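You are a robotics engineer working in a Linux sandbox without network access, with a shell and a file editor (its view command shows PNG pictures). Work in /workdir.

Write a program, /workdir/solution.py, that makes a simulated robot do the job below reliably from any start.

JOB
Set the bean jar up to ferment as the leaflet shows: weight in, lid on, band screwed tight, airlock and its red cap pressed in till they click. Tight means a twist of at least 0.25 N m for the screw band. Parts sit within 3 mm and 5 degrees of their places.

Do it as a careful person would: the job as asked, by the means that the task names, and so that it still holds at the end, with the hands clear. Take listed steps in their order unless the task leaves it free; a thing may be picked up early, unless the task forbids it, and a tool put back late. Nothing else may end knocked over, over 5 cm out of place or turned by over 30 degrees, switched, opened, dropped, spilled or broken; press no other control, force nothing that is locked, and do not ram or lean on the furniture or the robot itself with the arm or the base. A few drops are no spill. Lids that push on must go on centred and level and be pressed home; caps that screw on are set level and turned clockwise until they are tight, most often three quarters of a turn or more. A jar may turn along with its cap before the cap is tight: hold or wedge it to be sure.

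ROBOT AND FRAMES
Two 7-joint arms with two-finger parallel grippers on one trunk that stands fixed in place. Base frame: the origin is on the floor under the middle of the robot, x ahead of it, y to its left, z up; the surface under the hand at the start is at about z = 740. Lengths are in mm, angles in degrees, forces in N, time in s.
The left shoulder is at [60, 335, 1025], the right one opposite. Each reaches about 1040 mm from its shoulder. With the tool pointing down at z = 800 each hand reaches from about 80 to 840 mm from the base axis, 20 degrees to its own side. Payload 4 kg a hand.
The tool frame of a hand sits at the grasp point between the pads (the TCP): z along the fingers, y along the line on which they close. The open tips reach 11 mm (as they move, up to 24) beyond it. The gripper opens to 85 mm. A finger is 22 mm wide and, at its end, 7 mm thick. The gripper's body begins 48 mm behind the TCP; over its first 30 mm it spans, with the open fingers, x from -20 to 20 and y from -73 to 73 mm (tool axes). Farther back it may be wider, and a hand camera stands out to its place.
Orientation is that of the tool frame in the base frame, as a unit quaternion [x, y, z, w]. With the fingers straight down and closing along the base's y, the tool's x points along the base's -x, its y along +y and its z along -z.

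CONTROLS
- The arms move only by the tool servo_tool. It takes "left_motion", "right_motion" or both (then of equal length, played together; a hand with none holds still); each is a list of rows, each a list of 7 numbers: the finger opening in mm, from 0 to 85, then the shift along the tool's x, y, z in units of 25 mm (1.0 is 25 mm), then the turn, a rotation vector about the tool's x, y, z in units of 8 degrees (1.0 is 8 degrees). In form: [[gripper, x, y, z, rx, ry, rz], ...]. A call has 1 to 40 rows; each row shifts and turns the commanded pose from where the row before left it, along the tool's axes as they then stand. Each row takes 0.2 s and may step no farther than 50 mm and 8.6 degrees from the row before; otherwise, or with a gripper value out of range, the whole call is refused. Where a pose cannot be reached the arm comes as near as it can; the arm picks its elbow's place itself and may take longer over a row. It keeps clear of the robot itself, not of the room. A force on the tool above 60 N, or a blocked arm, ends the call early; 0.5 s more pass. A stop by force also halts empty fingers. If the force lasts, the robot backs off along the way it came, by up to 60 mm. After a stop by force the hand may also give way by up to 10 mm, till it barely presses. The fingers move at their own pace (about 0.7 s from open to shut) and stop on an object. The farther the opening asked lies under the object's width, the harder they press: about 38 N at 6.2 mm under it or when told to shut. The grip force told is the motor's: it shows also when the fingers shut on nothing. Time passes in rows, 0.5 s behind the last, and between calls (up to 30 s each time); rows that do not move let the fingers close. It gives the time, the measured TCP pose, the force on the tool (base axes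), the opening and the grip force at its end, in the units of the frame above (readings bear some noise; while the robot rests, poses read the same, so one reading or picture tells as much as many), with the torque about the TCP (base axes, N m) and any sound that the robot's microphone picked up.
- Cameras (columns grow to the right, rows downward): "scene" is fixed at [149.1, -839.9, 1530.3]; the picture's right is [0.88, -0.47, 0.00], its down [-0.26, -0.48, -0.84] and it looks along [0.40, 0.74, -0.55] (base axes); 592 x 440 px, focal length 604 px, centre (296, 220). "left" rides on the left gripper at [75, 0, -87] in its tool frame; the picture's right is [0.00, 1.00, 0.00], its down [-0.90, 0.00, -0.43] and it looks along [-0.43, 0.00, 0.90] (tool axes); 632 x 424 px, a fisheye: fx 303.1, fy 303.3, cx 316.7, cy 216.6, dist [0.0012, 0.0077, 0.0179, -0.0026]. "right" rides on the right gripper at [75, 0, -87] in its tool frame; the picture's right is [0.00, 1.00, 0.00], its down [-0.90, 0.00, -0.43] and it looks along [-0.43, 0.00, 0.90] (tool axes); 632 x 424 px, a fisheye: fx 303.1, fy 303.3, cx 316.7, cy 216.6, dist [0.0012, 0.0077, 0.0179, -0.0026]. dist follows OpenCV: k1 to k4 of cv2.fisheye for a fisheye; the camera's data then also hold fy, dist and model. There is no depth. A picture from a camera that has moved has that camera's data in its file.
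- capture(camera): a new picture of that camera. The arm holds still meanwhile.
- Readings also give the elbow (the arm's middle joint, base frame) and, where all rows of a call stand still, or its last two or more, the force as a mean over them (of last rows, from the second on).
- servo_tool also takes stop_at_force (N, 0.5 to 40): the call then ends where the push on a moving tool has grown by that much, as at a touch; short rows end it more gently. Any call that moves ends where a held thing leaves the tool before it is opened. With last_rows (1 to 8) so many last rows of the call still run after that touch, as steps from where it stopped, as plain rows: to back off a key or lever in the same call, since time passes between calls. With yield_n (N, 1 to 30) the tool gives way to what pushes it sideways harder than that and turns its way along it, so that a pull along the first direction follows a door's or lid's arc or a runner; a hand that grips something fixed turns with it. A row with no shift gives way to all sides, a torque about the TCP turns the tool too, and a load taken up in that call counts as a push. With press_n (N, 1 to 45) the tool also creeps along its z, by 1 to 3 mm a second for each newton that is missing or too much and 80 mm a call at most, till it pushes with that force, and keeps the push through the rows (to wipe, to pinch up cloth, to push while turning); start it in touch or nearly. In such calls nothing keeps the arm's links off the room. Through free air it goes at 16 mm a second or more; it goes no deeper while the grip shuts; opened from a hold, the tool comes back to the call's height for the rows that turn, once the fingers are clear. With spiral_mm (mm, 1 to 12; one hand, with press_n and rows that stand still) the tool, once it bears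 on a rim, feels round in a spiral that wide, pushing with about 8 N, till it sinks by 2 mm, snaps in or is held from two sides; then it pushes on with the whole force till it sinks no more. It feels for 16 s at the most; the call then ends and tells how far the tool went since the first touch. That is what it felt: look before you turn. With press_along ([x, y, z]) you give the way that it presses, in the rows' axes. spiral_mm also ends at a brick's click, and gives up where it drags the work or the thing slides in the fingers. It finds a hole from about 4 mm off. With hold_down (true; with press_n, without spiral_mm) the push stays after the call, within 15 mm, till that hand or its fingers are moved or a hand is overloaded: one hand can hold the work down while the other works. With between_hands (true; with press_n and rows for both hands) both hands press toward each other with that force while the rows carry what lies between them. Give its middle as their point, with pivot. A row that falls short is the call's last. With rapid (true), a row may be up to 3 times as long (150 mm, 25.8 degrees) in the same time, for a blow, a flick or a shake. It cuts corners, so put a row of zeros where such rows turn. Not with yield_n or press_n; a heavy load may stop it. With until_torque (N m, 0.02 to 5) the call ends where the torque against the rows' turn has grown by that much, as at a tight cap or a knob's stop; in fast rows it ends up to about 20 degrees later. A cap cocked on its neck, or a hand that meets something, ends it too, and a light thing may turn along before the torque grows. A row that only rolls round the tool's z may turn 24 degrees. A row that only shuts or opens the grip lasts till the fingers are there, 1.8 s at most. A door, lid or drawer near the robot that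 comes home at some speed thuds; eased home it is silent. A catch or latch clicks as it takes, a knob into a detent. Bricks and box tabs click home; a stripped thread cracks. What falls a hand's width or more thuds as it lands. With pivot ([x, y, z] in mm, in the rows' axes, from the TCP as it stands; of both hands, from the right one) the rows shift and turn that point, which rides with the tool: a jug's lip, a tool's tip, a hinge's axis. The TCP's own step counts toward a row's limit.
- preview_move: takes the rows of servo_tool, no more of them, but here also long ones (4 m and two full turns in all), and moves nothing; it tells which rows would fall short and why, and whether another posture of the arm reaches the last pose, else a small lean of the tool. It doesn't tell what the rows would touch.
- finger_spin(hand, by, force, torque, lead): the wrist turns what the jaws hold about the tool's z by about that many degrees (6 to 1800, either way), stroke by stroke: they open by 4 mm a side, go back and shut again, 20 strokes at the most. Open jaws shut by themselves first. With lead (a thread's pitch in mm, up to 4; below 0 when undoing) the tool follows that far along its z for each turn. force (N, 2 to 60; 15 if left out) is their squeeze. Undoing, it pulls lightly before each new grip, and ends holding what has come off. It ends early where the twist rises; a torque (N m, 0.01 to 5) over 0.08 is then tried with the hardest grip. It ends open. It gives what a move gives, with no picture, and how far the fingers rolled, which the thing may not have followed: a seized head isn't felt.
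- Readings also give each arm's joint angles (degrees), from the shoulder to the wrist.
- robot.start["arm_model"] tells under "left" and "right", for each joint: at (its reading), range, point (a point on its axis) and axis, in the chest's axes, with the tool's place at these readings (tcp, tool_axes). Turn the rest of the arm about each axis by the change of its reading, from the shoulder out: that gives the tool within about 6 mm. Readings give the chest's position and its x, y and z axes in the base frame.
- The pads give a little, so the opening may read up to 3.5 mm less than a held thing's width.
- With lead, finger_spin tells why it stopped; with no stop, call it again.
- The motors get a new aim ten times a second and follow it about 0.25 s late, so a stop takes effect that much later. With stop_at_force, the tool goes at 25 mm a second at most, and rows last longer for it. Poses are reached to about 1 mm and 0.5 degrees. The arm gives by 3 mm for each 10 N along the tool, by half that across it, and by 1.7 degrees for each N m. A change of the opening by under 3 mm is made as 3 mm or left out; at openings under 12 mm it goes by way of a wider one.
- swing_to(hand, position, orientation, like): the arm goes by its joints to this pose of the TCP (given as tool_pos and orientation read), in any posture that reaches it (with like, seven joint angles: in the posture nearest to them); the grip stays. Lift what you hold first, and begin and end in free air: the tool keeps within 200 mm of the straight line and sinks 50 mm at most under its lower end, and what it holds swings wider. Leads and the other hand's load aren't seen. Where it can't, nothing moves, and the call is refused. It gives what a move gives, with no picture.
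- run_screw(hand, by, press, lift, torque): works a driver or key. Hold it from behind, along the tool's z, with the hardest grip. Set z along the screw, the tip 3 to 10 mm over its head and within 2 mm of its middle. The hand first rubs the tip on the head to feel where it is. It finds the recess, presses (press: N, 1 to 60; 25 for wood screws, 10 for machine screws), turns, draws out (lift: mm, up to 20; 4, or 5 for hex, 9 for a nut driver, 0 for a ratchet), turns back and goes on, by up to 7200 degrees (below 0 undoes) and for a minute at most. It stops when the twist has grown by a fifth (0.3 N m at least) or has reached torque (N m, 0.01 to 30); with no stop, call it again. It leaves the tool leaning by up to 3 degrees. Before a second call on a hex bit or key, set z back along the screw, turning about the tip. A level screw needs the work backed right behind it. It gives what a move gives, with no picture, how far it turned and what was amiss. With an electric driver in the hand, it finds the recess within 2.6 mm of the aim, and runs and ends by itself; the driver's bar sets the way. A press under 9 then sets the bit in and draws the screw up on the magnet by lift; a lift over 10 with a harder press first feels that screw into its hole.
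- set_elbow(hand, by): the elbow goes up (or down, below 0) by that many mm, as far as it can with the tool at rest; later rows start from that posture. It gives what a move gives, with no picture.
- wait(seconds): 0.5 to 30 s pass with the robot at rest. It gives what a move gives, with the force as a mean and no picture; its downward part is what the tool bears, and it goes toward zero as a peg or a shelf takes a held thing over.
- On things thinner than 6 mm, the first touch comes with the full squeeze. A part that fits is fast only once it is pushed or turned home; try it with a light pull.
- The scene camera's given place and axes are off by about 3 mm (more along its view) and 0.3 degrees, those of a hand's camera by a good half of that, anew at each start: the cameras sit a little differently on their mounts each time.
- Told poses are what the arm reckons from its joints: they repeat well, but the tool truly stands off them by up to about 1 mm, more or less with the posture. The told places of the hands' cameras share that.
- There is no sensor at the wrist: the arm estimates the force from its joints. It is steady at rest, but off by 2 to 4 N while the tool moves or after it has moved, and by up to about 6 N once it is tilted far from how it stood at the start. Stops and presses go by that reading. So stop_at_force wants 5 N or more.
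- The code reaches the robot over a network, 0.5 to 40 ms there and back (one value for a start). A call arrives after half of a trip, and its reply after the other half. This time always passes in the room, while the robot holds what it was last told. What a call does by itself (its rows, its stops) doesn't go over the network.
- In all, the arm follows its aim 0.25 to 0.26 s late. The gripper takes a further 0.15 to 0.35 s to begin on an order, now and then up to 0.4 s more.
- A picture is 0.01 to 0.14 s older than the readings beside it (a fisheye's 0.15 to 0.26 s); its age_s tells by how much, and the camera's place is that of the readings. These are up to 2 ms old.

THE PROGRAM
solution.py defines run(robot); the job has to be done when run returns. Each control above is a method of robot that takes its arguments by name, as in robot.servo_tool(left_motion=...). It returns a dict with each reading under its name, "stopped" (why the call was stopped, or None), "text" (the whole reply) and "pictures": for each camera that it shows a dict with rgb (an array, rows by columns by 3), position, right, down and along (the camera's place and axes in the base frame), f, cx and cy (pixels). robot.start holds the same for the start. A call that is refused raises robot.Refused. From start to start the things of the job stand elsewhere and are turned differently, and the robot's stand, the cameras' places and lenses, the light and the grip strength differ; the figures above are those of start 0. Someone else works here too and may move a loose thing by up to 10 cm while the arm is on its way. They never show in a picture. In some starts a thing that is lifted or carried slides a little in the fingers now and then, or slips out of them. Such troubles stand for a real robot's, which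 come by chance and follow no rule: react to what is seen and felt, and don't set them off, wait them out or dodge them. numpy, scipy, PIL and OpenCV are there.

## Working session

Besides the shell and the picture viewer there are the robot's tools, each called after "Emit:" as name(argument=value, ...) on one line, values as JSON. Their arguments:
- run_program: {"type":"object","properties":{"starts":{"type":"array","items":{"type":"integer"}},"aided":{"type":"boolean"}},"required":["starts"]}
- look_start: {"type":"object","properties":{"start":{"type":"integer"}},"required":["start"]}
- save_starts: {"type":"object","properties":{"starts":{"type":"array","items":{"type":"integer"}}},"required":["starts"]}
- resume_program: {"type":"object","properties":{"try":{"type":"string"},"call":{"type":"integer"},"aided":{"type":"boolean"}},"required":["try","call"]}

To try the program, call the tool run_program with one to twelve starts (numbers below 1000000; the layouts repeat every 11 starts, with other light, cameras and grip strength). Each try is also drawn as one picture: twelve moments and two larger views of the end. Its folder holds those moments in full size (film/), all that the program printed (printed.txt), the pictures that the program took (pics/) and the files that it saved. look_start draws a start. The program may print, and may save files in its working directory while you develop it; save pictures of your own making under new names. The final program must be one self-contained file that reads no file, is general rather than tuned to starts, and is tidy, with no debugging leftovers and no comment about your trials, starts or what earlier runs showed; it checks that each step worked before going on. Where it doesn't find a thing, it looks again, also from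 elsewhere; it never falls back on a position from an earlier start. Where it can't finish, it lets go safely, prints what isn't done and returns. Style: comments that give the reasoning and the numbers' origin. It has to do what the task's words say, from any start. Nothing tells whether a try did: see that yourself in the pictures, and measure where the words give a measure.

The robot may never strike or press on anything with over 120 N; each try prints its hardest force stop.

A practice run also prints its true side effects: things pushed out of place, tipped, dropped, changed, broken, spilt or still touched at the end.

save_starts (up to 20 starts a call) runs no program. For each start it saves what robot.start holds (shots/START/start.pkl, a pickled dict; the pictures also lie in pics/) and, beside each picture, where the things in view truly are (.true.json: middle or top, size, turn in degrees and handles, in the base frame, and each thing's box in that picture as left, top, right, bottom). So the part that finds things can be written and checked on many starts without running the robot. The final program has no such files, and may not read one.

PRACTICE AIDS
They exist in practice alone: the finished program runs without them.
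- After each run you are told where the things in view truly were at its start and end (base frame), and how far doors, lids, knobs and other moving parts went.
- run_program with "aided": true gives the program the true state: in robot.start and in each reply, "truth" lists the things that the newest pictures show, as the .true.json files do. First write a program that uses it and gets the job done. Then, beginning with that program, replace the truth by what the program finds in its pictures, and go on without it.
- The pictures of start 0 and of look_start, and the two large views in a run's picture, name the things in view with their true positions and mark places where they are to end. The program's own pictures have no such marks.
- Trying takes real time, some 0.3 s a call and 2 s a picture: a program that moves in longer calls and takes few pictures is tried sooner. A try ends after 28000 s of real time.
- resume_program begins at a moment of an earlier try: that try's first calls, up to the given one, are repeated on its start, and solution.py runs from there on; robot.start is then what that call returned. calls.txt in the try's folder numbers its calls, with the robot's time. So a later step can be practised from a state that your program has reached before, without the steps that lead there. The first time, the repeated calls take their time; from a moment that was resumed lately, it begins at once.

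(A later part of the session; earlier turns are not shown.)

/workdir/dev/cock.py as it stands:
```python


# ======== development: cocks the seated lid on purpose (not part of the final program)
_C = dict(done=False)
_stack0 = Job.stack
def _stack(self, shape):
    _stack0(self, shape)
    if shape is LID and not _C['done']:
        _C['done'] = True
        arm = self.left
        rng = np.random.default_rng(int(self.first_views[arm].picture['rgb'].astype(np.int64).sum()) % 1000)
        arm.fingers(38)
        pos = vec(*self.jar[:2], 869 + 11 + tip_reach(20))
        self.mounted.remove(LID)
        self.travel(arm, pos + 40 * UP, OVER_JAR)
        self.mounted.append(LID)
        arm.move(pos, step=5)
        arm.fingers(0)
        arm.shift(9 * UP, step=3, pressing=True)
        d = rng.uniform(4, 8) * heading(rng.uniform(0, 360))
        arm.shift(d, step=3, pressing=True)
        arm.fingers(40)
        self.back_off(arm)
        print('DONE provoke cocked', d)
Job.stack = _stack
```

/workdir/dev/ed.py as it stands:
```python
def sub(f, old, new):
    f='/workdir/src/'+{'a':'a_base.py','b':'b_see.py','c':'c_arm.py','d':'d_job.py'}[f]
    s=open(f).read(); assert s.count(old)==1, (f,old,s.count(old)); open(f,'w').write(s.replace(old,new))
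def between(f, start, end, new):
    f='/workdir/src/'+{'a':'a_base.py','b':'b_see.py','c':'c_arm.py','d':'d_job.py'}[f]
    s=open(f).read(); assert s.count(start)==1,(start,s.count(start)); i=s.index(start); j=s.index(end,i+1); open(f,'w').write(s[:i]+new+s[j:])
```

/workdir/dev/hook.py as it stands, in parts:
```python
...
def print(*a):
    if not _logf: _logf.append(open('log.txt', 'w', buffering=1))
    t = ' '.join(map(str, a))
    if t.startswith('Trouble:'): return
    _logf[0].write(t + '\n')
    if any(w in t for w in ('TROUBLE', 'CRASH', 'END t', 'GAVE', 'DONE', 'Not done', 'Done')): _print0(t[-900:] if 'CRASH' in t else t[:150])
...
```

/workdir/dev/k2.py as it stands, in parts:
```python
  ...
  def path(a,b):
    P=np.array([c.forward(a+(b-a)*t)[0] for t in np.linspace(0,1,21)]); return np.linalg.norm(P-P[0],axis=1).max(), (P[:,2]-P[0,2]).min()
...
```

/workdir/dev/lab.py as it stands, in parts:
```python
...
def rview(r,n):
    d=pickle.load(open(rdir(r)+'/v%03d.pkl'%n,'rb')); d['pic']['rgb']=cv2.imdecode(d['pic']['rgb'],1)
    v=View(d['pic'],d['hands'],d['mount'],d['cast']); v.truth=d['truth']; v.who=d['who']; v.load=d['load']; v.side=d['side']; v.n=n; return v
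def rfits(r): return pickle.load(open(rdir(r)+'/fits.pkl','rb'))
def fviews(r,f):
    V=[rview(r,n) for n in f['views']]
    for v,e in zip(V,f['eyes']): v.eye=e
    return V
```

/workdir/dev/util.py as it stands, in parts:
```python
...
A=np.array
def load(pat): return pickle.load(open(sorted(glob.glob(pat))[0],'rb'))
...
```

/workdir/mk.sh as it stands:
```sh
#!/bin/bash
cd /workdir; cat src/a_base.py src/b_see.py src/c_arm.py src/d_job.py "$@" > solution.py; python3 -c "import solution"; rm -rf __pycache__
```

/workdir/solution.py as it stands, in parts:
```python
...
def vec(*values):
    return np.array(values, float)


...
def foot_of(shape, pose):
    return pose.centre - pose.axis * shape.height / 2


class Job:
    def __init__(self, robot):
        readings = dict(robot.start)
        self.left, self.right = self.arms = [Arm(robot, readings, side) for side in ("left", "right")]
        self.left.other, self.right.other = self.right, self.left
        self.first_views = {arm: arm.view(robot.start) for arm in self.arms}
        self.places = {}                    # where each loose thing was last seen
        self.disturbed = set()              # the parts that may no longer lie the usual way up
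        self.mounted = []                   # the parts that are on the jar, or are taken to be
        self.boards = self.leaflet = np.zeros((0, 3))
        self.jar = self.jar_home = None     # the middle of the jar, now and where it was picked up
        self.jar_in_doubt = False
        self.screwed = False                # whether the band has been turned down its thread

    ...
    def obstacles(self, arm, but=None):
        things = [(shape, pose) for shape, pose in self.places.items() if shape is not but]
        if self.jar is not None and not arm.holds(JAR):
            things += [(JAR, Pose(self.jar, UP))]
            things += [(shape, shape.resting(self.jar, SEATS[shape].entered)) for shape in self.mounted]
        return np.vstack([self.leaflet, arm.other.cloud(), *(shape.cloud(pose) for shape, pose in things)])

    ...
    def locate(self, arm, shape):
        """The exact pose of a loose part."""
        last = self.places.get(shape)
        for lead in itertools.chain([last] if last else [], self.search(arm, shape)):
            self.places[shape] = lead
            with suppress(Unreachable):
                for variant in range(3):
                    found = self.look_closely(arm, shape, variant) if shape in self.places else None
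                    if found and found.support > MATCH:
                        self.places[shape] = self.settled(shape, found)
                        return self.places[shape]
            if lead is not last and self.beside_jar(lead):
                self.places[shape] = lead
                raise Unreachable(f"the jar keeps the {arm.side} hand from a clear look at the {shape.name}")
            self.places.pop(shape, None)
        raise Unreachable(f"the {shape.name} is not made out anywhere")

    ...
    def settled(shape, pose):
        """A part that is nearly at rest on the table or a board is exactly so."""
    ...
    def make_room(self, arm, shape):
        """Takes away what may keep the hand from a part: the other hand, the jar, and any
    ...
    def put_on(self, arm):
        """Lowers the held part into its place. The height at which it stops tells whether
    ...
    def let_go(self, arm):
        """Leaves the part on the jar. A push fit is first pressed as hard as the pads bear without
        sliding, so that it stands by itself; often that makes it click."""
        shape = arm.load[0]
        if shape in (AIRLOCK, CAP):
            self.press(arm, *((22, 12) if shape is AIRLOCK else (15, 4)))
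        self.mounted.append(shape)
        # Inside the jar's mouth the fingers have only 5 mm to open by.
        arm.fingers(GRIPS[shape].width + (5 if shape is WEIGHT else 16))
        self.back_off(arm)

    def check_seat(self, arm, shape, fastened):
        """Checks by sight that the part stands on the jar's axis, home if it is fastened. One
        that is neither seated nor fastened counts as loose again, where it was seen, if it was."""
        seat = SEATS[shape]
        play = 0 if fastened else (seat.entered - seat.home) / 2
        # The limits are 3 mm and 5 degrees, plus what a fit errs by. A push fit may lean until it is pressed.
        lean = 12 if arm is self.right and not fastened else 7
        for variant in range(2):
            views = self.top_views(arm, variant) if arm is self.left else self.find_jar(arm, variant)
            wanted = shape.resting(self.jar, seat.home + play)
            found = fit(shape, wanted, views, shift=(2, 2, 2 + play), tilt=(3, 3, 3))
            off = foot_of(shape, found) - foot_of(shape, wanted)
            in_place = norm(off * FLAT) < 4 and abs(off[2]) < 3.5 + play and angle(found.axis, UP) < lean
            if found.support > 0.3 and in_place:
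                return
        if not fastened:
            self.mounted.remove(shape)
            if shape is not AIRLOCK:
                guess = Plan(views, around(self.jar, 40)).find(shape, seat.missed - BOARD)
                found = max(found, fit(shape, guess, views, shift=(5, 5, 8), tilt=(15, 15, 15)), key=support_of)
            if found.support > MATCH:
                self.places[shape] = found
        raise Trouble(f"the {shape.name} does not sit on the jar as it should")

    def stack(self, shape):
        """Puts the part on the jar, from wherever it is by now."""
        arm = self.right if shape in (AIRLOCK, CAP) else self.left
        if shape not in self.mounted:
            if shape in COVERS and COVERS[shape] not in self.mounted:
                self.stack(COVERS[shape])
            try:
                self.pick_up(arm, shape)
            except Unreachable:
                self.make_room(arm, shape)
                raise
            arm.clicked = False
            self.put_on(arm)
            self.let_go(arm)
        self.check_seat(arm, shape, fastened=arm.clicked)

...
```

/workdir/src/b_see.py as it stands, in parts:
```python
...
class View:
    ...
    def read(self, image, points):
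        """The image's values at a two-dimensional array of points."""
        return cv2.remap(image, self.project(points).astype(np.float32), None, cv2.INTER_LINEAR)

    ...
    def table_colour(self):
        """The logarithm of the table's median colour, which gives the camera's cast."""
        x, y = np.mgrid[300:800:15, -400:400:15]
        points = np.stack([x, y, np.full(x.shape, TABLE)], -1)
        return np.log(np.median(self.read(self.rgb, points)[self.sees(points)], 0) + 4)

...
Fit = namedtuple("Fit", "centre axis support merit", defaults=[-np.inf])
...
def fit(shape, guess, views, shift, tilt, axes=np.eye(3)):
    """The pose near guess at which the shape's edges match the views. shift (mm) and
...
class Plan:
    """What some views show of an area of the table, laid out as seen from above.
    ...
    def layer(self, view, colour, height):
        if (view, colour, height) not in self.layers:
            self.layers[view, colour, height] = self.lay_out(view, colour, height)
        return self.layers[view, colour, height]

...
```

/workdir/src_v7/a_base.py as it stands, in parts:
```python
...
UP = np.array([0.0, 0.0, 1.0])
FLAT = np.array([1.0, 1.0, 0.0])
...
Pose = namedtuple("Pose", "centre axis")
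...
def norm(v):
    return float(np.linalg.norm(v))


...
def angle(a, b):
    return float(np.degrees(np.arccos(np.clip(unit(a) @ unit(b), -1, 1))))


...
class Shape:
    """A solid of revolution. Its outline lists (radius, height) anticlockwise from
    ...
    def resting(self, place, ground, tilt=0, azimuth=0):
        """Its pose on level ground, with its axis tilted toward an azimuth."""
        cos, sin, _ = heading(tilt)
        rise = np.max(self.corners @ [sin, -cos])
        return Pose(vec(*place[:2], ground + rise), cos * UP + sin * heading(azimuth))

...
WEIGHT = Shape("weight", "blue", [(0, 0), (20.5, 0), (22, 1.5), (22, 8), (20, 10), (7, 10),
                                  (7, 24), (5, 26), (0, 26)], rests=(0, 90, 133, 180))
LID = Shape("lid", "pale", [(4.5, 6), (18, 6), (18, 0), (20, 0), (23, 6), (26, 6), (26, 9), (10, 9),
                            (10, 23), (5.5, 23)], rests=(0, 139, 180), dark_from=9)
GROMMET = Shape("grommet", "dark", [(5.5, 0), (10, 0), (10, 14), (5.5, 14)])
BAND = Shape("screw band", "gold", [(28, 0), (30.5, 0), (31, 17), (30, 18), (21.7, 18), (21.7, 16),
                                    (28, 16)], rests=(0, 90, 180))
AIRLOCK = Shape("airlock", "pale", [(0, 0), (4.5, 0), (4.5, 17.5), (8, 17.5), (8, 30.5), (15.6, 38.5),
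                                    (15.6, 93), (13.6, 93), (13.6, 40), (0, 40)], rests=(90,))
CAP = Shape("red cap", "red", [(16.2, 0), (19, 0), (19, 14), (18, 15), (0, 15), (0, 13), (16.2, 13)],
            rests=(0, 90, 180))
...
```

View /workdir/view/d.png

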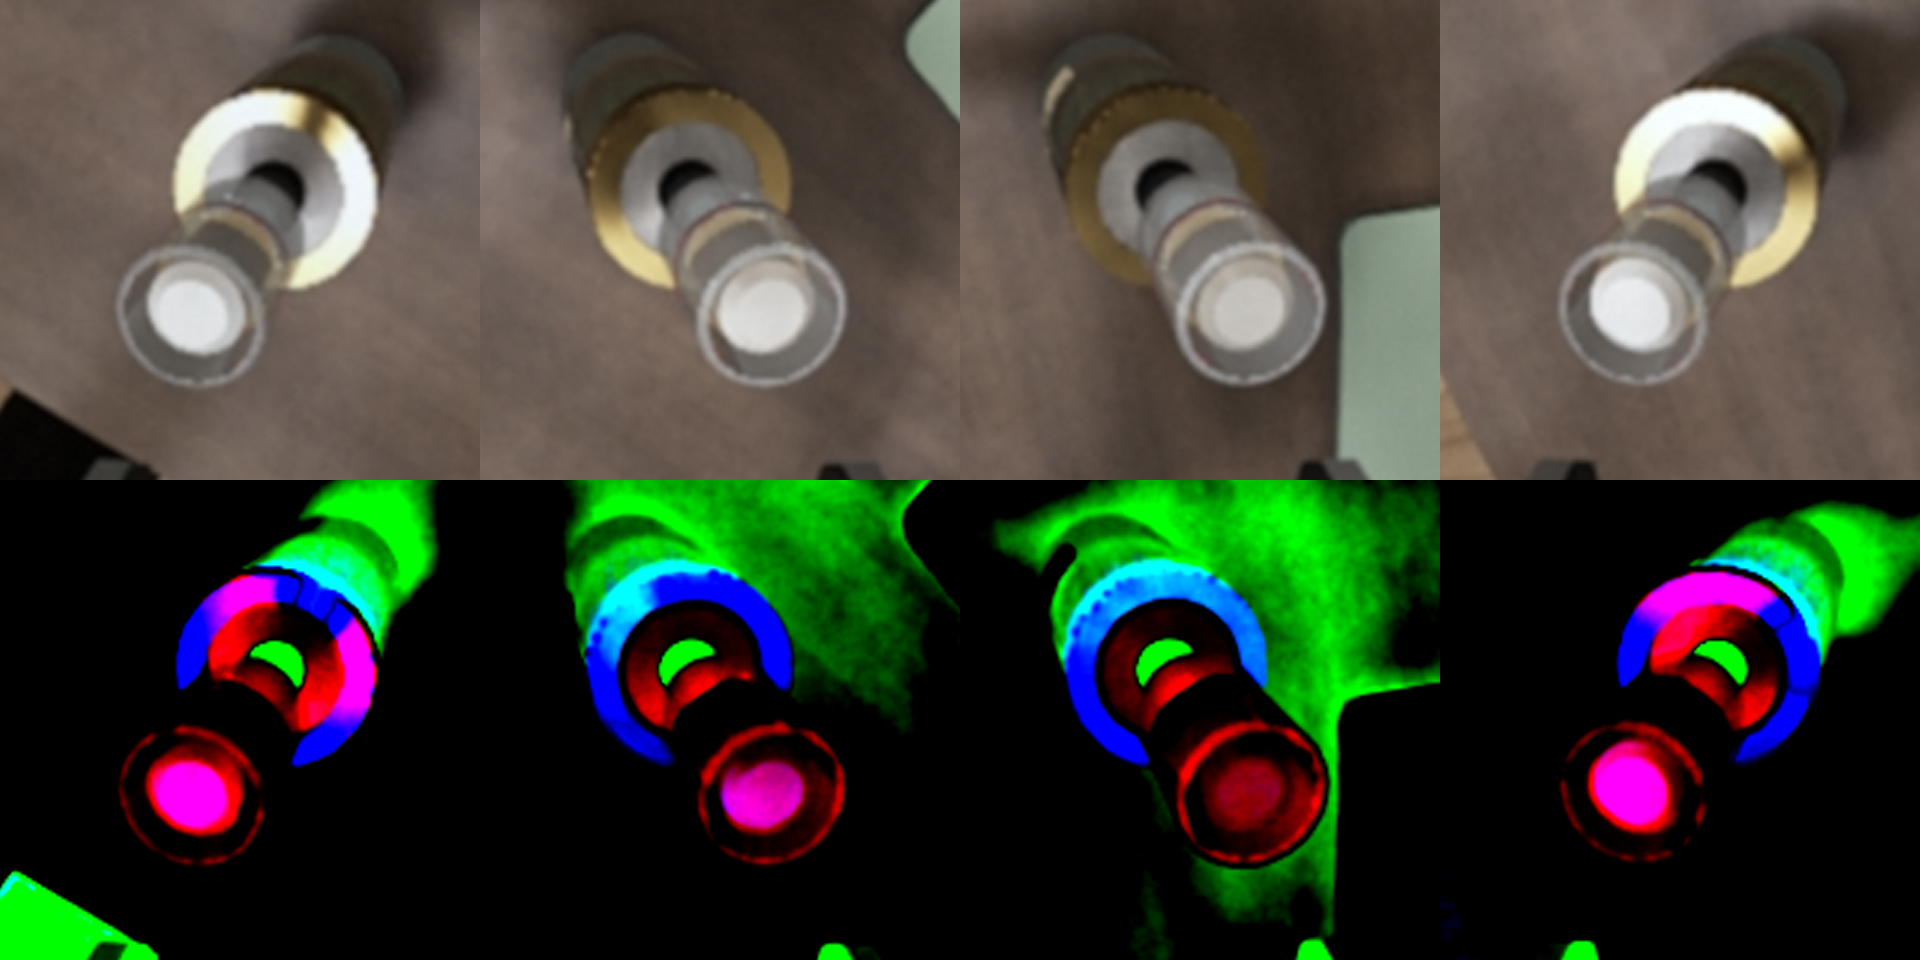

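```bash
cd /workdir && nproc && ls runs | sed 's/_.*//' | sort | uniq -c | awk '{printf "%s:%s ",$2,$1}'; echo; ls runs/*/fits.pkl | wc -l; cd dev && cat > t27.py <<'E'
# airlock fits on the jar, all logged runs
from lab import *
import os,collections
rows=[]
for f in sorted(glob.glob('/workdir/runs/0*/fits.pkl')):
    run=f.split('/')[-2]
    if int(run[:3])<25: continue
    try: F=pickle.load(open(f,'rb'))
    except Exception: continue
    for i,q in enumerate(F):
        w=q['who'].split('<')[0]
        rows.append((q['shape'],w,q['fit'][2],run,i,q['fit'][0]-q['guess'][0]))
G=collections.defaultdict(list)
for r in rows: G[r[:2]].append(r)
for k,v in sorted(G.items()):
    s=A([r[2] for r in v]); print('%-8s %-14s n %4d'%(*k,len(s)),np.percentile(s,[0,1,3,10,50,90]))
for r in sorted(G['AIRLOCK','check_seat'],key=lambda r:r[2])[:25]: print(r[3],r[4],'%.2f'%r[2],r[5])
E
python3 t27.py
```

```text
2
002:1 003:1 004:1 005:1 006:1 007:1 008:1 009:1 010:1 011:1 012:1 013:1 014:1 015:1 016:1 018:1 019:1 020:1 021:1 022:1 023:1 024:1 025:6 026:2 027:8 028:12 029:6 030:8 031:4 032:4 033:11 035:12 036:1 037:3 038:2 039:12 040:4 041:12 042:12 043:8 044:11 045:11 046:11 047:12 048:1 049:1 050:1 051:1 052:1 053:12 059:2 060:12 
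184
AIRLOCK  aim            n  220 [0.62 0.7  0.76 0.95 1.   1.  ]
AIRLOCK  check_seat     n  237 [0.03 0.09 0.52 0.6  0.68 0.74]
AIRLOCK  grasp          n  604 [0.   0.05 0.61 0.69 0.8  0.94]
AIRLOCK  inspect        n   14 [0.69 0.69 0.7  0.73 0.77 0.91]
AIRLOCK  lies_straight  n 1478 [0.13 0.54 0.61 0.68 0.8  0.93]
AIRLOCK  locate         n   49 [0.5  0.52 0.54 0.58 0.7  0.78]
AIRLOCK  look_closely   n  372 [0.01 0.07 0.13 0.19 0.64 0.78]
BAND     check_seat     n  284 [0.27 0.41 0.54 0.68 0.8  0.87]
BAND     confirm        n   10 [0.52 0.53 0.53 0.56 0.62 0.68]
BAND     grasp          n  394 [0.01 0.66 0.79 0.81 0.88 0.95]
BAND     inspect        n   11 [0.94 0.94 0.94 0.95 0.97 0.98]
BAND     lies_straight  n  742 [0.11 0.61 0.9  0.94 0.97 0.99]
BAND     locate         n  135 [0.04 0.05 0.06 0.09 0.29 0.9 ]
BAND     look_closely   n  632 [0.   0.02 0.03 0.06 0.17 0.86]
BAND     set_jar_down   n  121 [0.33 0.63 0.64 0.66 0.72 0.75]
BAND     sight_jar      n 1549 [0.   0.   0.5  0.57 0.66 0.79]
CAP      check_seat     n  198 [0.86 0.9  0.92 0.93 0.97 1.  ]
CAP      grasp          n  545 [0.   0.66 0.74 0.81 0.97 1.  ]
CAP      inspect        n   20 [0.91 0.92 0.93 0.94 0.97 1.  ]
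CAP      lies_straight  n  930 [0.03 0.63 0.8  0.92 1.   1.  ]
CAP      locate         n  595 [0.15 0.21 0.24 0.29 0.56 0.94]
CAP      look_closely   n 1271 [0.03 0.14 0.17 0.21 0.49 0.95]
GROMMET  set_jar_down   n   20 [0.16 0.17 0.19 0.58 0.93 1.  ]
GROMMET  sight_jar      n  511 [0.   0.   0.   0.49 0.81 0.93]
JAR      set_jar_down   n  149 [0.29 0.29 0.31 0.54 0.7  0.81]
JAR      sight_jar      n 1698 [0.04 0.54 0.58 0.64 0.74 0.83]
LID      aim            n   75 [0.86 0.87 0.87 0.88 0.92 0.95]
LID      check_seat     n  153 [0.25 0.44 0.69 0.87 0.91 0.95]
LID      confirm        n    5 [0.56 0.56 0.56 0.57 0.84 0.88]
LID      grasp          n  428 [0.   0.01 0.44 0.85 0.94 0.99]
LID      inspect        n   10 [0.78 0.78 0.78 0.78 0.85 0.92]
LID      lies_straight  n  726 [0.24 0.52 0.62 0.7  0.85 0.95]
LID      locate         n  339 [0.07 0.1  0.12 0.14 0.3  0.95]
LID      look_closely   n  765 [0.04 0.05 0.08 0.13 0.34 0.95]
WEIGHT   aim            n   76 [0.62 0.67 0.71 0.8  0.93 1.  ]
WEIGHT   check_seat     n  145 [0.33 0.43 0.46 0.48 0.56 0.64]
WEIGHT   confirm        n    5 [0.75 0.75 0.75 0.77 0.87 0.96]
WEIGHT   grasp          n  516 [0.   0.   0.57 0.64 0.79 0.92]
WEIGHT   inspect        n   11 [0.55 0.58 0.65 0.89 1.   1.  ]
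WEIGHT   lies_straight  n  776 [0.55 0.55 0.65 0.9  1.   1.  ]
WEIGHT   locate         n  442 [0.02 0.07 0.09 0.14 0.3  0.74]
WEIGHT   look_closely   n 1778 [0.04 0.09 0.12 0.17 0.3  0.72]
030_start0 46 0.03 [ 0.29 -0.86  2.08]
030_start1 37 0.05 [-1.32  0.31  0.06]
030_start0 44 0.06 [-0.95 -0.32  1.1 ]
060_start1016 62 0.15 [ 1.48 -2.55 -5.96]
030_start1 39 0.16 [ 0.81  2.14 -4.7 ]
060_start1016 60 0.26 [  0.13   0.3  -12.17]
037_start59 78 0.48 [-1.33 -3.14  3.59]
026_start5 43 0.52 [-0.48 -1.41 -0.78]
028_start17 34 0.53 [-0.96 -0.07 -0.55]
060_start1045 62 0.53 [0.98 0.31 0.64]
027_start11 36 0.54 [-1.45 -0.96 -0.7 ]
047_start8 68 0.54 [-0.49  1.63  0.85]
041_start77 66 0.55 [-0.29  1.01  0.19]
047_start14 82 0.56 [0.69 0.23 0.74]
060_start1084 62 0.56 [0.16 0.07 0.59]
033_start41 39 0.56 [ 0.14  0.33 -0.18]
033_start41 41 0.56 [0.22 0.45 0.47]
041_start77 68 0.56 [-0.2   1.21  0.39]
047_start20 118 0.57 [ 0.08  0.77 -0.12]
028_start17 36 0.59 [-0.48 -0.38  0.21]
033_start40 68 0.59 [0.27 0.97 0.45]
039_start66 58 0.59 [ 0.28  0.3  -0.2 ]
027_start8 40 0.60 [ 0.21 -0.27  0.11]
041_start73 119 0.60 [-0.33  1.13  0.89]
041_start74 60 0.60 [-0.2  -0.18  0.4 ]
```

```bash
cd /workdir/dev && cat > t28.py <<'E'
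# white, board and table relative to the cast, in the survey views and in the airlock checks
from lab import *
import os
from multiprocessing import Pool
def rb(L): return A([L[...,0]-L[...,1],L[...,2]-L[...,1],L.mean(-1)])
def one(d):
    run=d.split('/')[-1]; r='%d.%s'%(int(run[:3]),run.split('start')[1]); out=[]
    try:
        for n in (0,1):
            v=rview(r,n); p=Plan([v]); L=np.log(v.read(v.rgb,p.ground)+4)-v.cast; seen=p.layer(v,'board',0)[1]>0
            bd=p.layer(v,'board',0)[0]>0.5; pp=p.paper[v]&seen&(p.ground[...,0]>800)
            W=L[pp]; W=W[W.mean(1)>np.percentile(W.mean(1),40)]
            out.append((r,v.side[0],np.exp(v.cast[1]),*rb(np.median(W,0)),*rb(np.median(L[bd],0)),*rb(v.table_colour()-v.cast)))
    except Exception as e: pass
    return out
if __name__=='__main__':
    D={}
    for d in sorted(glob.glob('/workdir/runs/0*_start*')):
        if int(d.split('/')[-1][:3])>=27 and os.path.exists(d+'/v001.pkl'): D[d.split('start')[-1]]=d
    with Pool(2) as p: R=sum(p.map(one,list(D.values())),[])
    pickle.dump(R,open('/workdir/dev/t28.pkl','wb'))
    M=A([r[2:] for r in R]); print(len(R)); 
    for j,nm in enumerate('green wr wb wl br bb bl tr tb tl'.split()): print(nm,np.percentile(M[:,j],[0,2,10,50,90,98,100]))
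    for r in sorted(R,key=lambda r:r[4]-r[3])[:14]: print(r[0],r[1],A(r[2:]))
    print([ (r[0],r[1],A(r[2:])) for r in R if r[0]=='60.1016'])
E
time python3 t28.py
```

```text
194
green [ 58.29  66.34  74.76  86.12 104.44 120.33 157.65]
wr [-0.22 -0.19 -0.19 -0.16 -0.13 -0.12 -0.05]
wb [0.08 0.09 0.1  0.13 0.15 0.16 0.19]
wl [0.27 0.37 0.61 0.82 0.92 1.02 1.08]
br [-0.28 -0.28 -0.28 -0.26 -0.24 -0.22 -0.21]
bb [-0.02 -0.01  0.    0.02  0.04  0.05  0.06]
bl [0.21 0.28 0.34 0.48 0.61 0.69 0.76]
tr [-0.1  -0.08 -0.07 -0.04 -0.02 -0.    0.01]
tb [-0.02 -0.01  0.01  0.04  0.06  0.07  0.07]
tl [-0.16 -0.11 -0.04  0.08  0.19  0.28  0.36]
60.112 l [157.65  -0.05   0.11   0.52  -0.22   0.02   0.33  -0.01   0.04  -0.04]
47.20 l [99.85 -0.12  0.09  0.71 -0.21 -0.02  0.35  0.    0.01 -0.03]
60.1023 r [68.67 -0.12  0.09  0.85 -0.25 -0.01  0.29 -0.04  0.01 -0.02]
33.47 l [117.17  -0.13   0.09   0.73  -0.22   0.     0.35  -0.01   0.03  -0.04]
28.16 l [87.21 -0.14  0.08  0.52 -0.27  0.03  0.62 -0.05  0.06  0.2 ]
60.1023 l [90.37 -0.13  0.09  0.76 -0.25  0.    0.23 -0.05  0.05  0.  ]
42.87 l [89.95 -0.12  0.1   0.47 -0.26  0.03  0.66 -0.04  0.05  0.22]
46.9 r [104.5   -0.12   0.1    0.72  -0.23   0.     0.3   -0.02   0.01   0.03]
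42.93 l [82.42 -0.12  0.11  0.33 -0.27  0.03  0.53 -0.03  0.05  0.07]
60.1016 r [123.34  -0.12   0.1    0.57  -0.21   0.01   0.21  -0.02   0.02  -0.16]
39.61 l [100.51  -0.12   0.1    0.83  -0.22   0.     0.42   0.     0.01  -0.02]
60.1011 l [58.29 -0.13  0.1   0.54 -0.27  0.02  0.76 -0.06  0.07  0.33]
39.71 l [93.76 -0.13  0.09  0.41 -0.26  0.04  0.48 -0.02  0.04  0.04]
47.5 l [81.69 -0.13  0.1   0.56 -0.27  0.03  0.73 -0.04  0.04  0.36]
[('60.1016', 'l', array([103.98,  -0.15,   0.1 ,   0.7 ,  -0.24,   0.  ,   0.32,  -0.01,   0.01,  -0.02], dtype=float32)), ('60.1016', 'r', array([123.34,  -0.12,   0.1 ,   0.57,  -0.21,   0.01,   0.21,  -0.02,   0.02,  -0.16], dtype=float32))]
real	0m23.637s
user	0m42.949s
sys	0m2.296s
```

```bash
cd /workdir/dev && cat > t29.py <<'E'
from lab import *
r='60.1016'; F=rfits(r)
for i in (60,62):
    q=F[i]; V=fviews(r,q); g=Pose(*q['guess'])
    print(i,q['shift'],q['tilt'],g.centre)
    for dz in (-4.5,-2,0,2):
        for sh,ti in (((0.5,0.5,1),1),((2,2,2),3)):
            f=fit(AIRLOCK,Pose(g.centre+dz*UP,UP),V,sh,(ti,)*3); print('  dz',dz,sh,'s %.2f m %.0f'%(f.support,f.merit),f.centre-g.centre,'%.1f'%angle(f.axis,UP))
    f=fit(GROMMET,GROMMET.resting(g.centre,878),V,(2.5,2.5,.5),(.2,)*3); print('  grommet',f.support)
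    for rad in (8.5,9,9.5,10,10.5,11):
      for h in (1,10):
        S=Shape('float','pale',[(0,0),(rad,0),(rad,h),(0,h)])
        f=fit(S,S.resting(g.centre,958-h),V,(2,2,8),(1,)*3); print('  float r',rad,'h',h,'s %.2f'%f.support,'top',f.centre+h/2*UP)
E
python3 t29.py
```

```text
60 (2, 2, 6.5) (3, 3, 3) [481.11 -41.43 925.  ]
  dz -4.5 (0.5, 0.5, 1) s 0.31 m -107 [-0.07  0.01 -3.55] 0.1
  dz -4.5 (2, 2, 2) s 0.18 m -145 [ 1.41 -0.29 -5.16] 5.7
  dz -2 (0.5, 0.5, 1) s 0.49 m -47 [-0.    0.1  -0.61] 0.4
  dz -2 (2, 2, 2) s 0.25 m -134 [ 1.22 -0.25 -2.42] 6.2
  dz 0 (0.5, 0.5, 1) s 0.55 m -33 [0.07 0.23 0.58] 0.7
  dz 0 (2, 2, 2) s 0.30 m -115 [ 1.12  0.24 -0.7 ] 6.8
  dz 2 (0.5, 0.5, 1) s 0.57 m -30 [0.12 0.29 1.36] 1.0
  dz 2 (2, 2, 2) s 0.28 m -123 [1.31 0.79 1.39] 8.3
  grommet 0.3673469387755102
  float r 8.5 h 1 s 0.65 top [479.88 -40.88 968.14]
  float r 8.5 h 10 s 0.52 top [479.6  -41.71 966.84]
  float r 9 h 1 s 0.62 top [479.54 -42.48 964.36]
  float r 9 h 10 s 0.44 top [480.33 -39.99 967.83]
  float r 9.5 h 1 s 0.56 top [479.75 -42.04 964.07]
  float r 9.5 h 10 s 0.45 top [480.49 -40.56 966.8 ]
  float r 10 h 1 s 0.63 top [480.79 -40.91 965.94]
  float r 10 h 10 s 0.66 top [480.91 -40.63 966.51]
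  float r 10.5 h 1 s 0.64 top [481.43 -40.66 966.67]
  float r 10.5 h 10 s 0.58 top [481.43 -40.65 966.63]
  float r 11 h 1 s 0.31 top [478.53 -40.53 961.18]
  float r 11 h 10 s 0.49 top [481.42 -40.6  965.47]
62 (2, 2, 6.5) (3, 3, 3) [480.74 -41.09 925.  ]
  dz -4.5 (0.5, 0.5, 1) s 0.38 m -58 [ 0.05 -0.08 -3.56] 0.4
  dz -4.5 (2, 2, 2) s 0.16 m -107 [ 0.94 -2.41 -5.61] 2.9
  dz -2 (0.5, 0.5, 1) s 0.56 m -19 [ 0.1   0.05 -0.68] 0.5
  dz -2 (2, 2, 2) s 0.18 m -110 [ 1.38 -2.3  -3.33] 2.6
  dz 0 (0.5, 0.5, 1) s 0.63 m 6 [0.18 0.22 0.57] 0.7
  dz 0 (2, 2, 2) s 0.63 m 9 [0.32 0.32 1.04] 1.0
  dz 2 (0.5, 0.5, 1) s 0.64 m 5 [0.19 0.32 1.34] 0.9
  dz 2 (2, 2, 2) s 0.63 m 5 [0.39 0.4  1.3 ] 0.9
  grommet 0.34
  float r 8.5 h 1 s 0.61 top [479.6  -41.   967.84]
  float r 8.5 h 10 s 0.42 top [479.03 -40.56 966.75]
  float r 9 h 1 s 0.62 top [479.51 -40.35 967.63]
  float r 9 h 10 s 0.50 top [479.5  -40.17 967.32]
  float r 9.5 h 1 s 0.24 top [477.91 -40.72 961.59]
  float r 9.5 h 10 s 0.58 top [480.26 -40.19 967.06]
  float r 10 h 1 s 0.26 top [478.36 -41.12 961.55]
  float r 10 h 10 s 0.57 top [480.67 -40.45 966.41]
  float r 10.5 h 1 s 0.32 top [478.67 -41.72 961.35]
  float r 10.5 h 10 s 0.50 top [480.8  -40.59 965.53]
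  float r 11 h 1 s 0.31 top [479.02 -41.95 961.1 ]
  float r 11 h 10 s 0.24 top [479.03 -42.03 961.02]
```

```bash
cd /workdir/dev && cat > t30.py <<'E'
from lab import *
import os
from multiprocessing import Pool
Seat = namedtuple("Seat", "missed entered home")
SEATS = {WEIGHT: Seat(875, 842, 842), LID: Seat(875, 869, 869), BAND: Seat(875, 869, 862.5),
         AIRLOCK: Seat(892, 883, 874), CAP: Seat(967, 958, 956)}
def one(d):
    run=d.split('/')[-1]; r='%d.%s'%(int(run[:3]),run.split('start')[1]); out=[]
    try: F=rfits(r)
    except Exception: return out
    for i,q in enumerate(F):
        if not q['who'].startswith('check_seat') or q['tilt'][0]!=3: continue
        try: V=fviews(r,q)
        except Exception: continue
        sh=globals()[q['shape']]; seat=SEATS[sh]; jar=q['guess'][0]
        old=fit(sh,Pose(*q['guess']),V,q['shift'],q['tilt'])
        new={(foot,slack):tuple(fit(sh,sh.resting(jar,foot),V,(slack,slack,2),(1.5*slack,)*3)) for foot in np.arange(seat.home,seat.entered+1,4.5) for slack in (0.5,2)}
        out.append((r,i,q['shape'],q['who'],q['guess'][0],q['shift'][2]-2,tuple(old),new,q['views']))
    return out
if __name__=='__main__':
    D=[d for d in sorted(glob.glob('/workdir/runs/0*_start*')) if int(d.split('/')[-1][:3])>=27 and os.path.exists(d+'/fits.pkl')]
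    with Pool(2) as p: R=sum(p.map(one,D,1),[])
    pickle.dump(R,open('/workdir/dev/t30.pkl','wb')); print(len(R))
E
export OMP_NUM_THREADS=1 OPENBLAS_NUM_THREADS=1; time python3 t30.py
```

```text
1000
real	5m57.257s
user	11m37.685s
sys	0m1.670s
```

```bash
cd /workdir/dev && cat > t31.py <<'E'
from lab import *
import collections
Seat = namedtuple("Seat", "missed entered home")
SEATS = {WEIGHT: Seat(875, 842, 842), LID: Seat(875, 869, 869), BAND: Seat(875, 869, 862.5),
         AIRLOCK: Seat(892, 883, 874), CAP: Seat(967, 958, 956)}
R=pickle.load(open('t30.pkl','rb'))
def ok(sh,f,g,play):
    lean=12 if sh in (AIRLOCK,CAP) and play>0 else 7
    off=f.centre-f.axis*sh.height/2-(g-UP*sh.height/2)
    return bool(f.support>0.3 and norm(off*FLAT)<4 and abs(off[2])<3.5+play and angle(f.axis,UP)<lean),off
S=collections.defaultdict(list)
for r,i,nm,who,g,play,old,new,views in R:
    sh=globals()[nm]; old=Fit(*old); new={k:Fit(*v) for k,v in new.items()}
    k=max(new,key=lambda k:new[k].merit); b=new[k]
    (a,oa),(c,oc)=ok(sh,old,g,play),ok(sh,b,g,play)
    S[nm].append((old.support,b.support,old.merit,b.merit,k[1]==0.5))
    if not(a and c): print(r,i,nm,'play',play,views,'| old',a,'s %.2f m %.0f t %.1f'%(old.support,old.merit,angle(old.axis,UP)),oa,'| new',c,k,'s %.2f m %.0f t %.1f'%(b.support,b.merit,angle(b.axis,UP)),oc)
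for nm,v in S.items():
    v=A(v,float); print(nm,len(v),'old s',np.percentile(v[:,0],[1,3,10,50]),'new s',np.percentile(v[:,1],[1,3,10,50]),'merit gain',np.percentile(v[:,3]-v[:,2],[0,2,50,98,100]),'tight',v[:,4].mean().round(2))
E
python3 t31.py
```

```text
27.14 21 LID play 0.0 [28, 29, 30] | old False s 0.25 m 134 t 0.5 [ 0.12 -0.69  1.48] | new False (np.float64(869.0), 2) s 0.25 m 134 t 0.5 [ 0.12 -0.69  1.48]
27.14 29 BAND play 3.25 [40, 41, 42] | old False s 0.26 m 202 t 1.6 [-1.1   0.07  3.74] | new True (np.float64(862.5), 0.5) s 0.33 m 229 t 0.4 [-0.88  0.02  3.52]
27.14 31 BAND play 0 [46, 47, 48] | old False s 0.29 m 160 t 2.1 [-0.94 -0.18  1.22] | new True (np.float64(867.0), 2) s 0.32 m 169 t 2.2 [-0.89 -0.21  1.29]
30.0 44 AIRLOCK play 4.5 [55, 56] | old False s 0.06 m -212 t 1.5 [-1.98  0.38  1.12] | new False (np.float64(874.0), 2) s 0.08 m -202 t 0.8 [-0.05  0.01 -4.21]
30.0 46 AIRLOCK play 4.5 [57, 58] | old False s 0.03 m -212 t 1.1 [ 0.13 -1.74  2.08] | new False (np.float64(883.0), 2) s 0.08 m -203 t 1.1 [-0.4  -0.94  4.69]
30.1 37 AIRLOCK play 4.5 [46, 47] | old False s 0.05 m -209 t 0.4 [-1.54  0.49  0.06] | new False (np.float64(874.0), 2) s 0.21 m -166 t 2.1 [-0.51  0.03 -5.09]
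30.1 39 AIRLOCK play 4.5 [48, 49] | old False s 0.16 m -172 t 3.4 [-0.67 -0.15 -4.62] | new False (np.float64(874.0), 2) s 0.18 m -160 t 3.7 [-0.76 -0.4  -4.94]
39.69 31 LID play 0.0 [29, 30] | old False s 0.96 m 201 t 7.0 [2.72 1.84 3.87] | new False (np.float64(869.0), 2) s 0.96 m 201 t 7.0 [2.72 1.84 3.87]
39.69 32 LID play 0.0 [31, 32] | old False s 0.90 m 198 t 6.1 [2.56 1.89 3.73] | new False (np.float64(869.0), 2) s 0.90 m 198 t 6.1 [2.56 1.89 3.73]
42.89 20 WEIGHT play 0.0 [19, 20] | old True s 0.33 m 6 t 2.1 [ 0.39  1.3  -0.13] | new False (np.float64(842.0), 0.5) s 0.20 m 7 t 0.3 [0.32 0.4  0.99]
43.84 100 AIRLOCK play 4.5 [58, 59] | old False s 0.65 m 99 t 1.2 [0.04 0.55 9.52] | new False (np.float64(883.0), 2) s 0.66 m 96 t 1.2 [-0.06  0.55  9.22]
43.84 102 AIRLOCK play 4.5 [60, 61] | old False s 0.71 m 101 t 1.5 [0.22 0.29 9.05] | new False (np.float64(883.0), 2) s 0.71 m 104 t 1.4 [0.16 0.21 8.74]
60.1016 60 AIRLOCK play 4.5 [46, 47] | old False s 0.26 m -128 t 2.6 [ -1.4   -1.12 -12.12] | new True (np.float64(883.0), 2) s 0.56 m -27 t 1.3 [-0.8  -0.27  1.64]
60.1016 62 AIRLOCK play 4.5 [48, 49] | old False s 0.15 m -94 t 2.2 [-0.17 -1.78 -5.92] | new True (np.float64(878.5), 2) s 0.63 m 9 t 1.0 [ 0.12 -0.43  1.05]
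WEIGHT 143 old s [0.43 0.46 0.48 0.56] new s [0.43 0.46 0.48 0.56] merit gain [ 0.    0.    0.    8.82 17.21] tight 0.29
LID 150 old s [0.44 0.69 0.87 0.91] new s [0.47 0.69 0.89 0.91] merit gain [ 0.    0.    0.84  9.94 18.12] tight 0.54
BAND 280 old s [0.35 0.65 0.69 0.8 ] new s [0.35 0.65 0.7  0.81] merit gain [-4.87 -1.83  3.73 24.99 57.01] tight 0.64
AIRLOCK 233 old s [0.09 0.5  0.6  0.68] new s [0.19 0.55 0.6  0.68] merit gain [ -3.12  -1.18   1.33  12.24 103.14] tight 0.15
CAP 194 old s [0.9  0.92 0.93 0.97] new s [0.9  0.92 0.93 0.97] merit gain [-5.05 -1.02  0.    5.63  7.54] tight 0.34
```

```bash
cd /workdir/dev && sed -i 's/key=lambda k:new\[k\].merit/key=lambda k:new[k].support/' t31.py && python3 t31.py | sed 's/np.float64//'
```

```text
27.14 21 LID play 0.0 [28, 29, 30] | old False s 0.25 m 134 t 0.5 [ 0.12 -0.69  1.48] | new False ((869.0), 0.5) s 0.25 m 132 t 0.1 [ 0.14 -0.67  1.4 ]
27.14 29 BAND play 3.25 [40, 41, 42] | old False s 0.26 m 202 t 1.6 [-1.1   0.07  3.74] | new True ((862.5), 0.5) s 0.33 m 229 t 0.4 [-0.88  0.02  3.52]
27.14 31 BAND play 0 [46, 47, 48] | old False s 0.29 m 160 t 2.1 [-0.94 -0.18  1.22] | new True ((867.0), 2) s 0.32 m 169 t 2.2 [-0.89 -0.21  1.29]
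30.0 44 AIRLOCK play 4.5 [55, 56] | old False s 0.06 m -212 t 1.5 [-1.98  0.38  1.12] | new False ((874.0), 0.5) s 0.08 m -202 t 0.1 [-0.1 -0.  -4.6]
30.0 46 AIRLOCK play 4.5 [57, 58] | old False s 0.03 m -212 t 1.1 [ 0.13 -1.74  2.08] | new False ((883.0), 2) s 0.08 m -203 t 1.1 [-0.4  -0.94  4.69]
30.1 37 AIRLOCK play 4.5 [46, 47] | old False s 0.05 m -209 t 0.4 [-1.54  0.49  0.06] | new False ((874.0), 2) s 0.21 m -166 t 2.1 [-0.51  0.03 -5.09]
30.1 39 AIRLOCK play 4.5 [48, 49] | old False s 0.16 m -172 t 3.4 [-0.67 -0.15 -4.62] | new False ((874.0), 2) s 0.18 m -160 t 3.7 [-0.76 -0.4  -4.94]
39.69 31 LID play 0.0 [29, 30] | old False s 0.96 m 201 t 7.0 [2.72 1.84 3.87] | new False ((869.0), 2) s 0.96 m 201 t 7.0 [2.72 1.84 3.87]
39.69 32 LID play 0.0 [31, 32] | old False s 0.90 m 198 t 6.1 [2.56 1.89 3.73] | new False ((869.0), 2) s 0.90 m 198 t 6.1 [2.56 1.89 3.73]
43.84 100 AIRLOCK play 4.5 [58, 59] | old False s 0.65 m 99 t 1.2 [0.04 0.55 9.52] | new False ((878.5), 2) s 0.69 m 94 t 1.2 [-0.21  0.52  8.73]
43.84 102 AIRLOCK play 4.5 [60, 61] | old False s 0.71 m 101 t 1.5 [0.22 0.29 9.05] | new False ((883.0), 2) s 0.71 m 104 t 1.4 [0.16 0.21 8.74]
60.1016 60 AIRLOCK play 4.5 [46, 47] | old False s 0.26 m -128 t 2.6 [ -1.4   -1.12 -12.12] | new True ((878.5), 0.5) s 0.56 m -36 t 0.6 [-0.16 -0.04  0.78]
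60.1016 62 AIRLOCK play 4.5 [48, 49] | old False s 0.15 m -94 t 2.2 [-0.17 -1.78 -5.92] | new True ((883.0), 0.5) s 0.64 m 8 t 0.7 [ 0.05 -0.15  1.35]
WEIGHT 143 old s [0.43 0.46 0.48 0.56] new s [0.43 0.48 0.49 0.56] merit gain [-29.18 -24.59   0.     8.82  17.21] tight 0.5
LID 150 old s [0.44 0.69 0.87 0.91] new s [0.48 0.69 0.89 0.91] merit gain [-6.94 -3.95  0.07  9.94 18.12] tight 0.78
BAND 280 old s [0.35 0.65 0.69 0.8 ] new s [0.43 0.65 0.71 0.81] merit gain [-23.12  -7.75   1.32  23.98  56.95] tight 0.53
AIRLOCK 233 old s [0.09 0.5  0.6  0.68] new s [0.19 0.56 0.61 0.7 ] merit gain [-27.74 -13.74   0.    12.03 102.27] tight 0.32
CAP 194 old s [0.9  0.92 0.93 0.97] new s [0.9  0.92 0.93 0.97] merit gain [-11.37  -5.57   0.     5.63   7.54] tight 0.7
```

```bash
cd /workdir && python3 - <<'E'
import sys; sys.path.insert(0,'dev')
from ed import *
sub('d','''        self.mounted = []                   # the parts that are on the jar, or are taken to be
''','''        self.mounted = set()                # the parts that are on the jar, or are taken to be
        self.missing = set()                # those that were not made out on it, but may still be there
''')
sub('d','''            things += [(shape, shape.resting(self.jar, SEATS[shape].entered)) for shape in self.mounted]
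''','''            things += [(shape, shape.resting(self.jar, SEATS[shape].entered)) for shape in self.mounted | self.missing]
''')
sub('d','''                        self.places[shape] = self.settled(shape, found)
                        return''','''                        self.places[shape] = self.settled(shape, found)
                        self.missing.discard(shape)
                        return''')
sub('d','''        self.mounted.append(shape)
        # Inside''','''        self.mounted.add(shape)
        # Inside''')
sub('d','''                    self.mounted.append(shape)
                else:''','''                    self.mounted.add(shape)
                else:''')
sub('d','''            wanted = shape.resting(self.jar, seat.home + play)
            found = fit(shape, wanted, views, shift=(2, 2, 2 + play), tilt=(3, 3, 3))
            off = foot_of(shape, found) - foot_of(shape, wanted)
''','''            # One loose fit may stray, as from the airlock's clear cup to the white float in it.
            # So each height that the part can stand at is tried, both narrowly and loosely.
            found = max((fit(shape, shape.resting(self.jar, foot), views, (slack, slack, 2), tilt=[1.5 * slack] * 3)
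                         for foot in np.arange(seat.home, seat.entered + 1, 4.5) for slack in (0.5, 2)), key=support_of)
            off = foot_of(shape, found) - vec(*self.jar[:2], seat.home + play)
''')
sub('d','''            self.mounted.remove(shape)
            if shape is not AIRLOCK:''','''            self.mounted.remove(shape)
            self.missing.add(shape)
            if shape is not AIRLOCK:''')
sub('d','''            except Unreachable:
                self.make_room(arm, shape)
                raise
''','''            except Unreachable:
                if shape in self.missing and shape not in self.places:
                    # It is nowhere on the table, so the next attempt looks on the jar again.
                    self.mounted.add(shape)
                self.make_room(arm, shape)
                raise
''')
E
grep -n "mounted" src/*.py dev/{prov,cock,roll,tumble,crowd,beside,beside2,slid}.py | grep -v " in self.mounted" ; ./mk.sh && awk 'length>120' solution.py; grep -n -B12 -A6 "60 N\|above" runs/060_start1023/log.txt | cut -c1-220 | head -50
```

```text
src/d_job.py:51:        self.mounted = set()                # the parts that are on the jar, or are taken to be
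src/d_job.py:564:                self.mounted.remove(under)
src/d_job.py:633:        self.mounted.add(shape)
src/d_job.py:656:            self.mounted.remove(shape)
src/d_job.py:676:                    self.mounted.add(shape)
src/d_job.py:745:                    self.mounted.add(shape)
dev/cock.py:14:        self.mounted.remove(LID)
dev/cock.py:16:        self.mounted.append(LID)
dev/slid.py:15:    job.mounted = dict(JAR=[], GROMMET=[WEIGHT, LID], BAND=[WEIGHT, LID, BAND, AIRLOCK, CAP])[case['shape']]; job.screwed = True
```

```bash
cd /workdir && python3 - <<'E'
import sys; sys.path.insert(0,'dev')
from ed import *
sub('d','''                if shape in self.missing and shape not in self.places:
                    # It is nowhere on the table, so the next attempt looks on the jar again.
                    self.mounted.add(shape)
                self.make_room(arm, shape)
                raise
            arm.clicked = False
            self.put_on(arm)
            self.let_go(arm)
''','''                self.make_room(arm, shape)
                if shape in self.places or shape not in self.missing:
                    raise
                # It is nowhere on the table, so it may be on the jar after all.
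                self.mounted.add(shape)
            else:
                arm.clicked = False
                self.put_on(arm)
                self.let_go(arm)
''')
E
sed -i 's/self.mounted.append(LID)/self.mounted.add(LID)/' dev/cock.py; sed -i "s/job.mounted = dict(\(.*\))\[case\['shape'\]\]/job.mounted = set(dict(\1)[case['shape']])/" dev/slid.py
./mk.sh && awk 'length>120' solution.py; grep -n "force\|snap\|click" runs/060_start1023/log.txt | cut -c1-240; grep -n -i "force" runs/060_start1023/calls.txt | cut -c1-200 | tail -12; grep -B14 -A4 "snap" runs/060_start1023/log.txt | cut -c1-200 | head -60
```

```text
106: 409.6 #260 r servo_tool press<click_in pos [480.2 -38.9 991.7] F [-0.6 -0.6 2.0] w 18.2 J [13, 35, -38, 76, 22, 76, -52] | stopped in row 1 (right hand): the force on the tool passed  | snap 
110: 419.0   fit64 airlock check_seat<click_in v[53, 54] s 0.76 m 104 c [480.4 -37.7 921.1] d [0.7 1.1 0.6] tilt 1.8 
130: 458.9 #300 r servo_tool press<let_go pos [483.7 -37.3 982.2] F [-2.6 -1.8 20.3] w 38.1 J [14, 35, -37, 76, 22, 75, -51] |  | snap 
       press [474.6 -51.2 930.4] [5.6 -4.6 27.0]
 393.2   find ew band matches<find_jar s 0.75 c [479.4 -38.7 871.5] 
 393.2   fit61 ew band sight_jar<find_jar v[51, 52] s 0.61 m 21 c [479.6 -39.0 871.6] d [0.2 -0.3 0.1] tilt 0.0 
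 393.2   fit62 airlock check_seat<stack v[51, 52] s 0.70 m 103 c [479.8 -38.5 925.1] d [0.2 0.5 0.1] tilt 1.0 
       press [478.9 -38.7 995.3] [2.4 0.0 3.3]
       press [479.3 -38.7 995.3] [1.8 0.3 6.6]
       press [479.5 -38.2 995.2] [2.0 0.6 9.7]
       press [479.5 -38.3 995.2] [1.7 0.3 12.8]
       press [479.7 -38.1 995.1] [1.5 0.1 16.0]
       press [480.1 -37.7 995.1] [1.7 -0.5 18.9]
       press [480.0 -37.7 995.0] [1.9 -0.3 22.2]
       press [479.9 -37.6 995.0] [1.6 -0.8 25.3]
       press [480.0 -37.5 994.6] [1.2 -1.2 28.3]
       press [480.1 -37.4 994.6] [0.9 -1.5 30.3]
 409.6 #260 r servo_tool press<click_in pos [480.2 -38.9 991.7] F [-0.6 -0.6 2.0] w 18.2 J [13, 35, -38, 76, 22, 76, -52] | stopped in row 1 (right hand): the force on the tool passed  | snap 
       press [480.2 -38.9 991.7] [-0.6 -0.6 2.0]
 419.0   find ew band matches<find_jar s 0.73 c [479.6 -39.0 871.5] 
 419.0   fit63 ew band sight_jar<find_jar v[53, 54] s 0.66 m 50 c [479.7 -38.8 871.6] d [0.1 0.2 0.1] tilt 0.0 
 419.0   fit64 airlock check_seat<click_in v[53, 54] s 0.76 m 104 c [480.4 -37.7 921.1] d [0.7 1.1 0.6] tilt 1.8 
--
 437.5   fit68 red cap lies_straight<pick_up v[59] s 1.00 m 67 c [731.2 -229.4 810.1] d [-0.0 -0.1 -0.1] tilt 0.1 
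 437.5   fit69 red cap lies_straight<pick_up v[59] s 1.00 m 62 c [731.2 -229.4 810.2] d [-0.0 -0.1 0.0] tilt 1.0 
 437.5   fit70 red cap lies_straight<pick_up v[59] s 1.00 m 56 c [731.2 -229.4 810.2] d [-0.0 -0.1 0.0] tilt 1.1 
 448.5   fit71 red cap lies_straight<hover v[60] s 1.00 m 64 c [404.8 -37.8 996.5] d [-0.0 0.1 0.2] tilt 0.4 
 448.5   fit72 red cap lies_straight<hover v[60] s 1.00 m 53 c [405.0 -37.8 996.7] d [0.1 0.1 0.4] tilt 0.5 
 448.5   fit73 red cap lies_straight<hover v[60] s 1.00 m 50 c [405.0 -37.8 996.7] d [0.1 0.1 0.4] tilt 0.5 
 448.5   fit74 ew band sight_jar<aim v[60] s 0.53 m -30 c [479.8 -39.0 871.4] d [0.1 -0.2 -0.1] tilt 0.0 
 448.5   fit75 airlock aim<put_on v[60] s 1.00 m 74 c [480.2 -37.8 920.7] d [0.4 1.2 0.2] tilt 1.3 
 454.6   DESCENT red cap foot [0.8 -0.0 973.9] -> [0.4 -0.2 958.1]
       press [483.1 -37.1 983.8] [-1.1 0.7 4.1]
       press [483.1 -37.0 983.7] [-1.5 0.4 7.3]
       press [483.1 -36.8 983.5] [-1.7 0.0 10.4]
       press [483.2 -37.1 982.9] [-2.0 0.1 13.4]
       press [483.6 -36.7 982.7] [-2.2 -0.2 14.7]
 458.9 #300 r servo_tool press<let_go pos [483.7 -37.3 982.2] F [-2.6 -1.8 20.3] w 38.1 J [14, 35, -37, 76, 22, 75, -51] |  | snap 
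       press [483.7 -37.3 982.2] [-2.6 -1.8 20.3]
 469.0   find ew band matches<find_jar s 0.81 c [479.8 -39.0 871.5] 
 469.0   fit76 ew band sight_jar<find_jar v[61, 62] s 0.65 m 34 c [479.5 -38.8 871.5] d [-0.3 0.2 -0.0] tilt 0.0 
 469.0   fit77 red cap check_seat<stack v[61, 62] s 0.93 m 106 c [481.0 -38.3 963.7] d [1.5 0.5 0.2] tilt 0.3 
```

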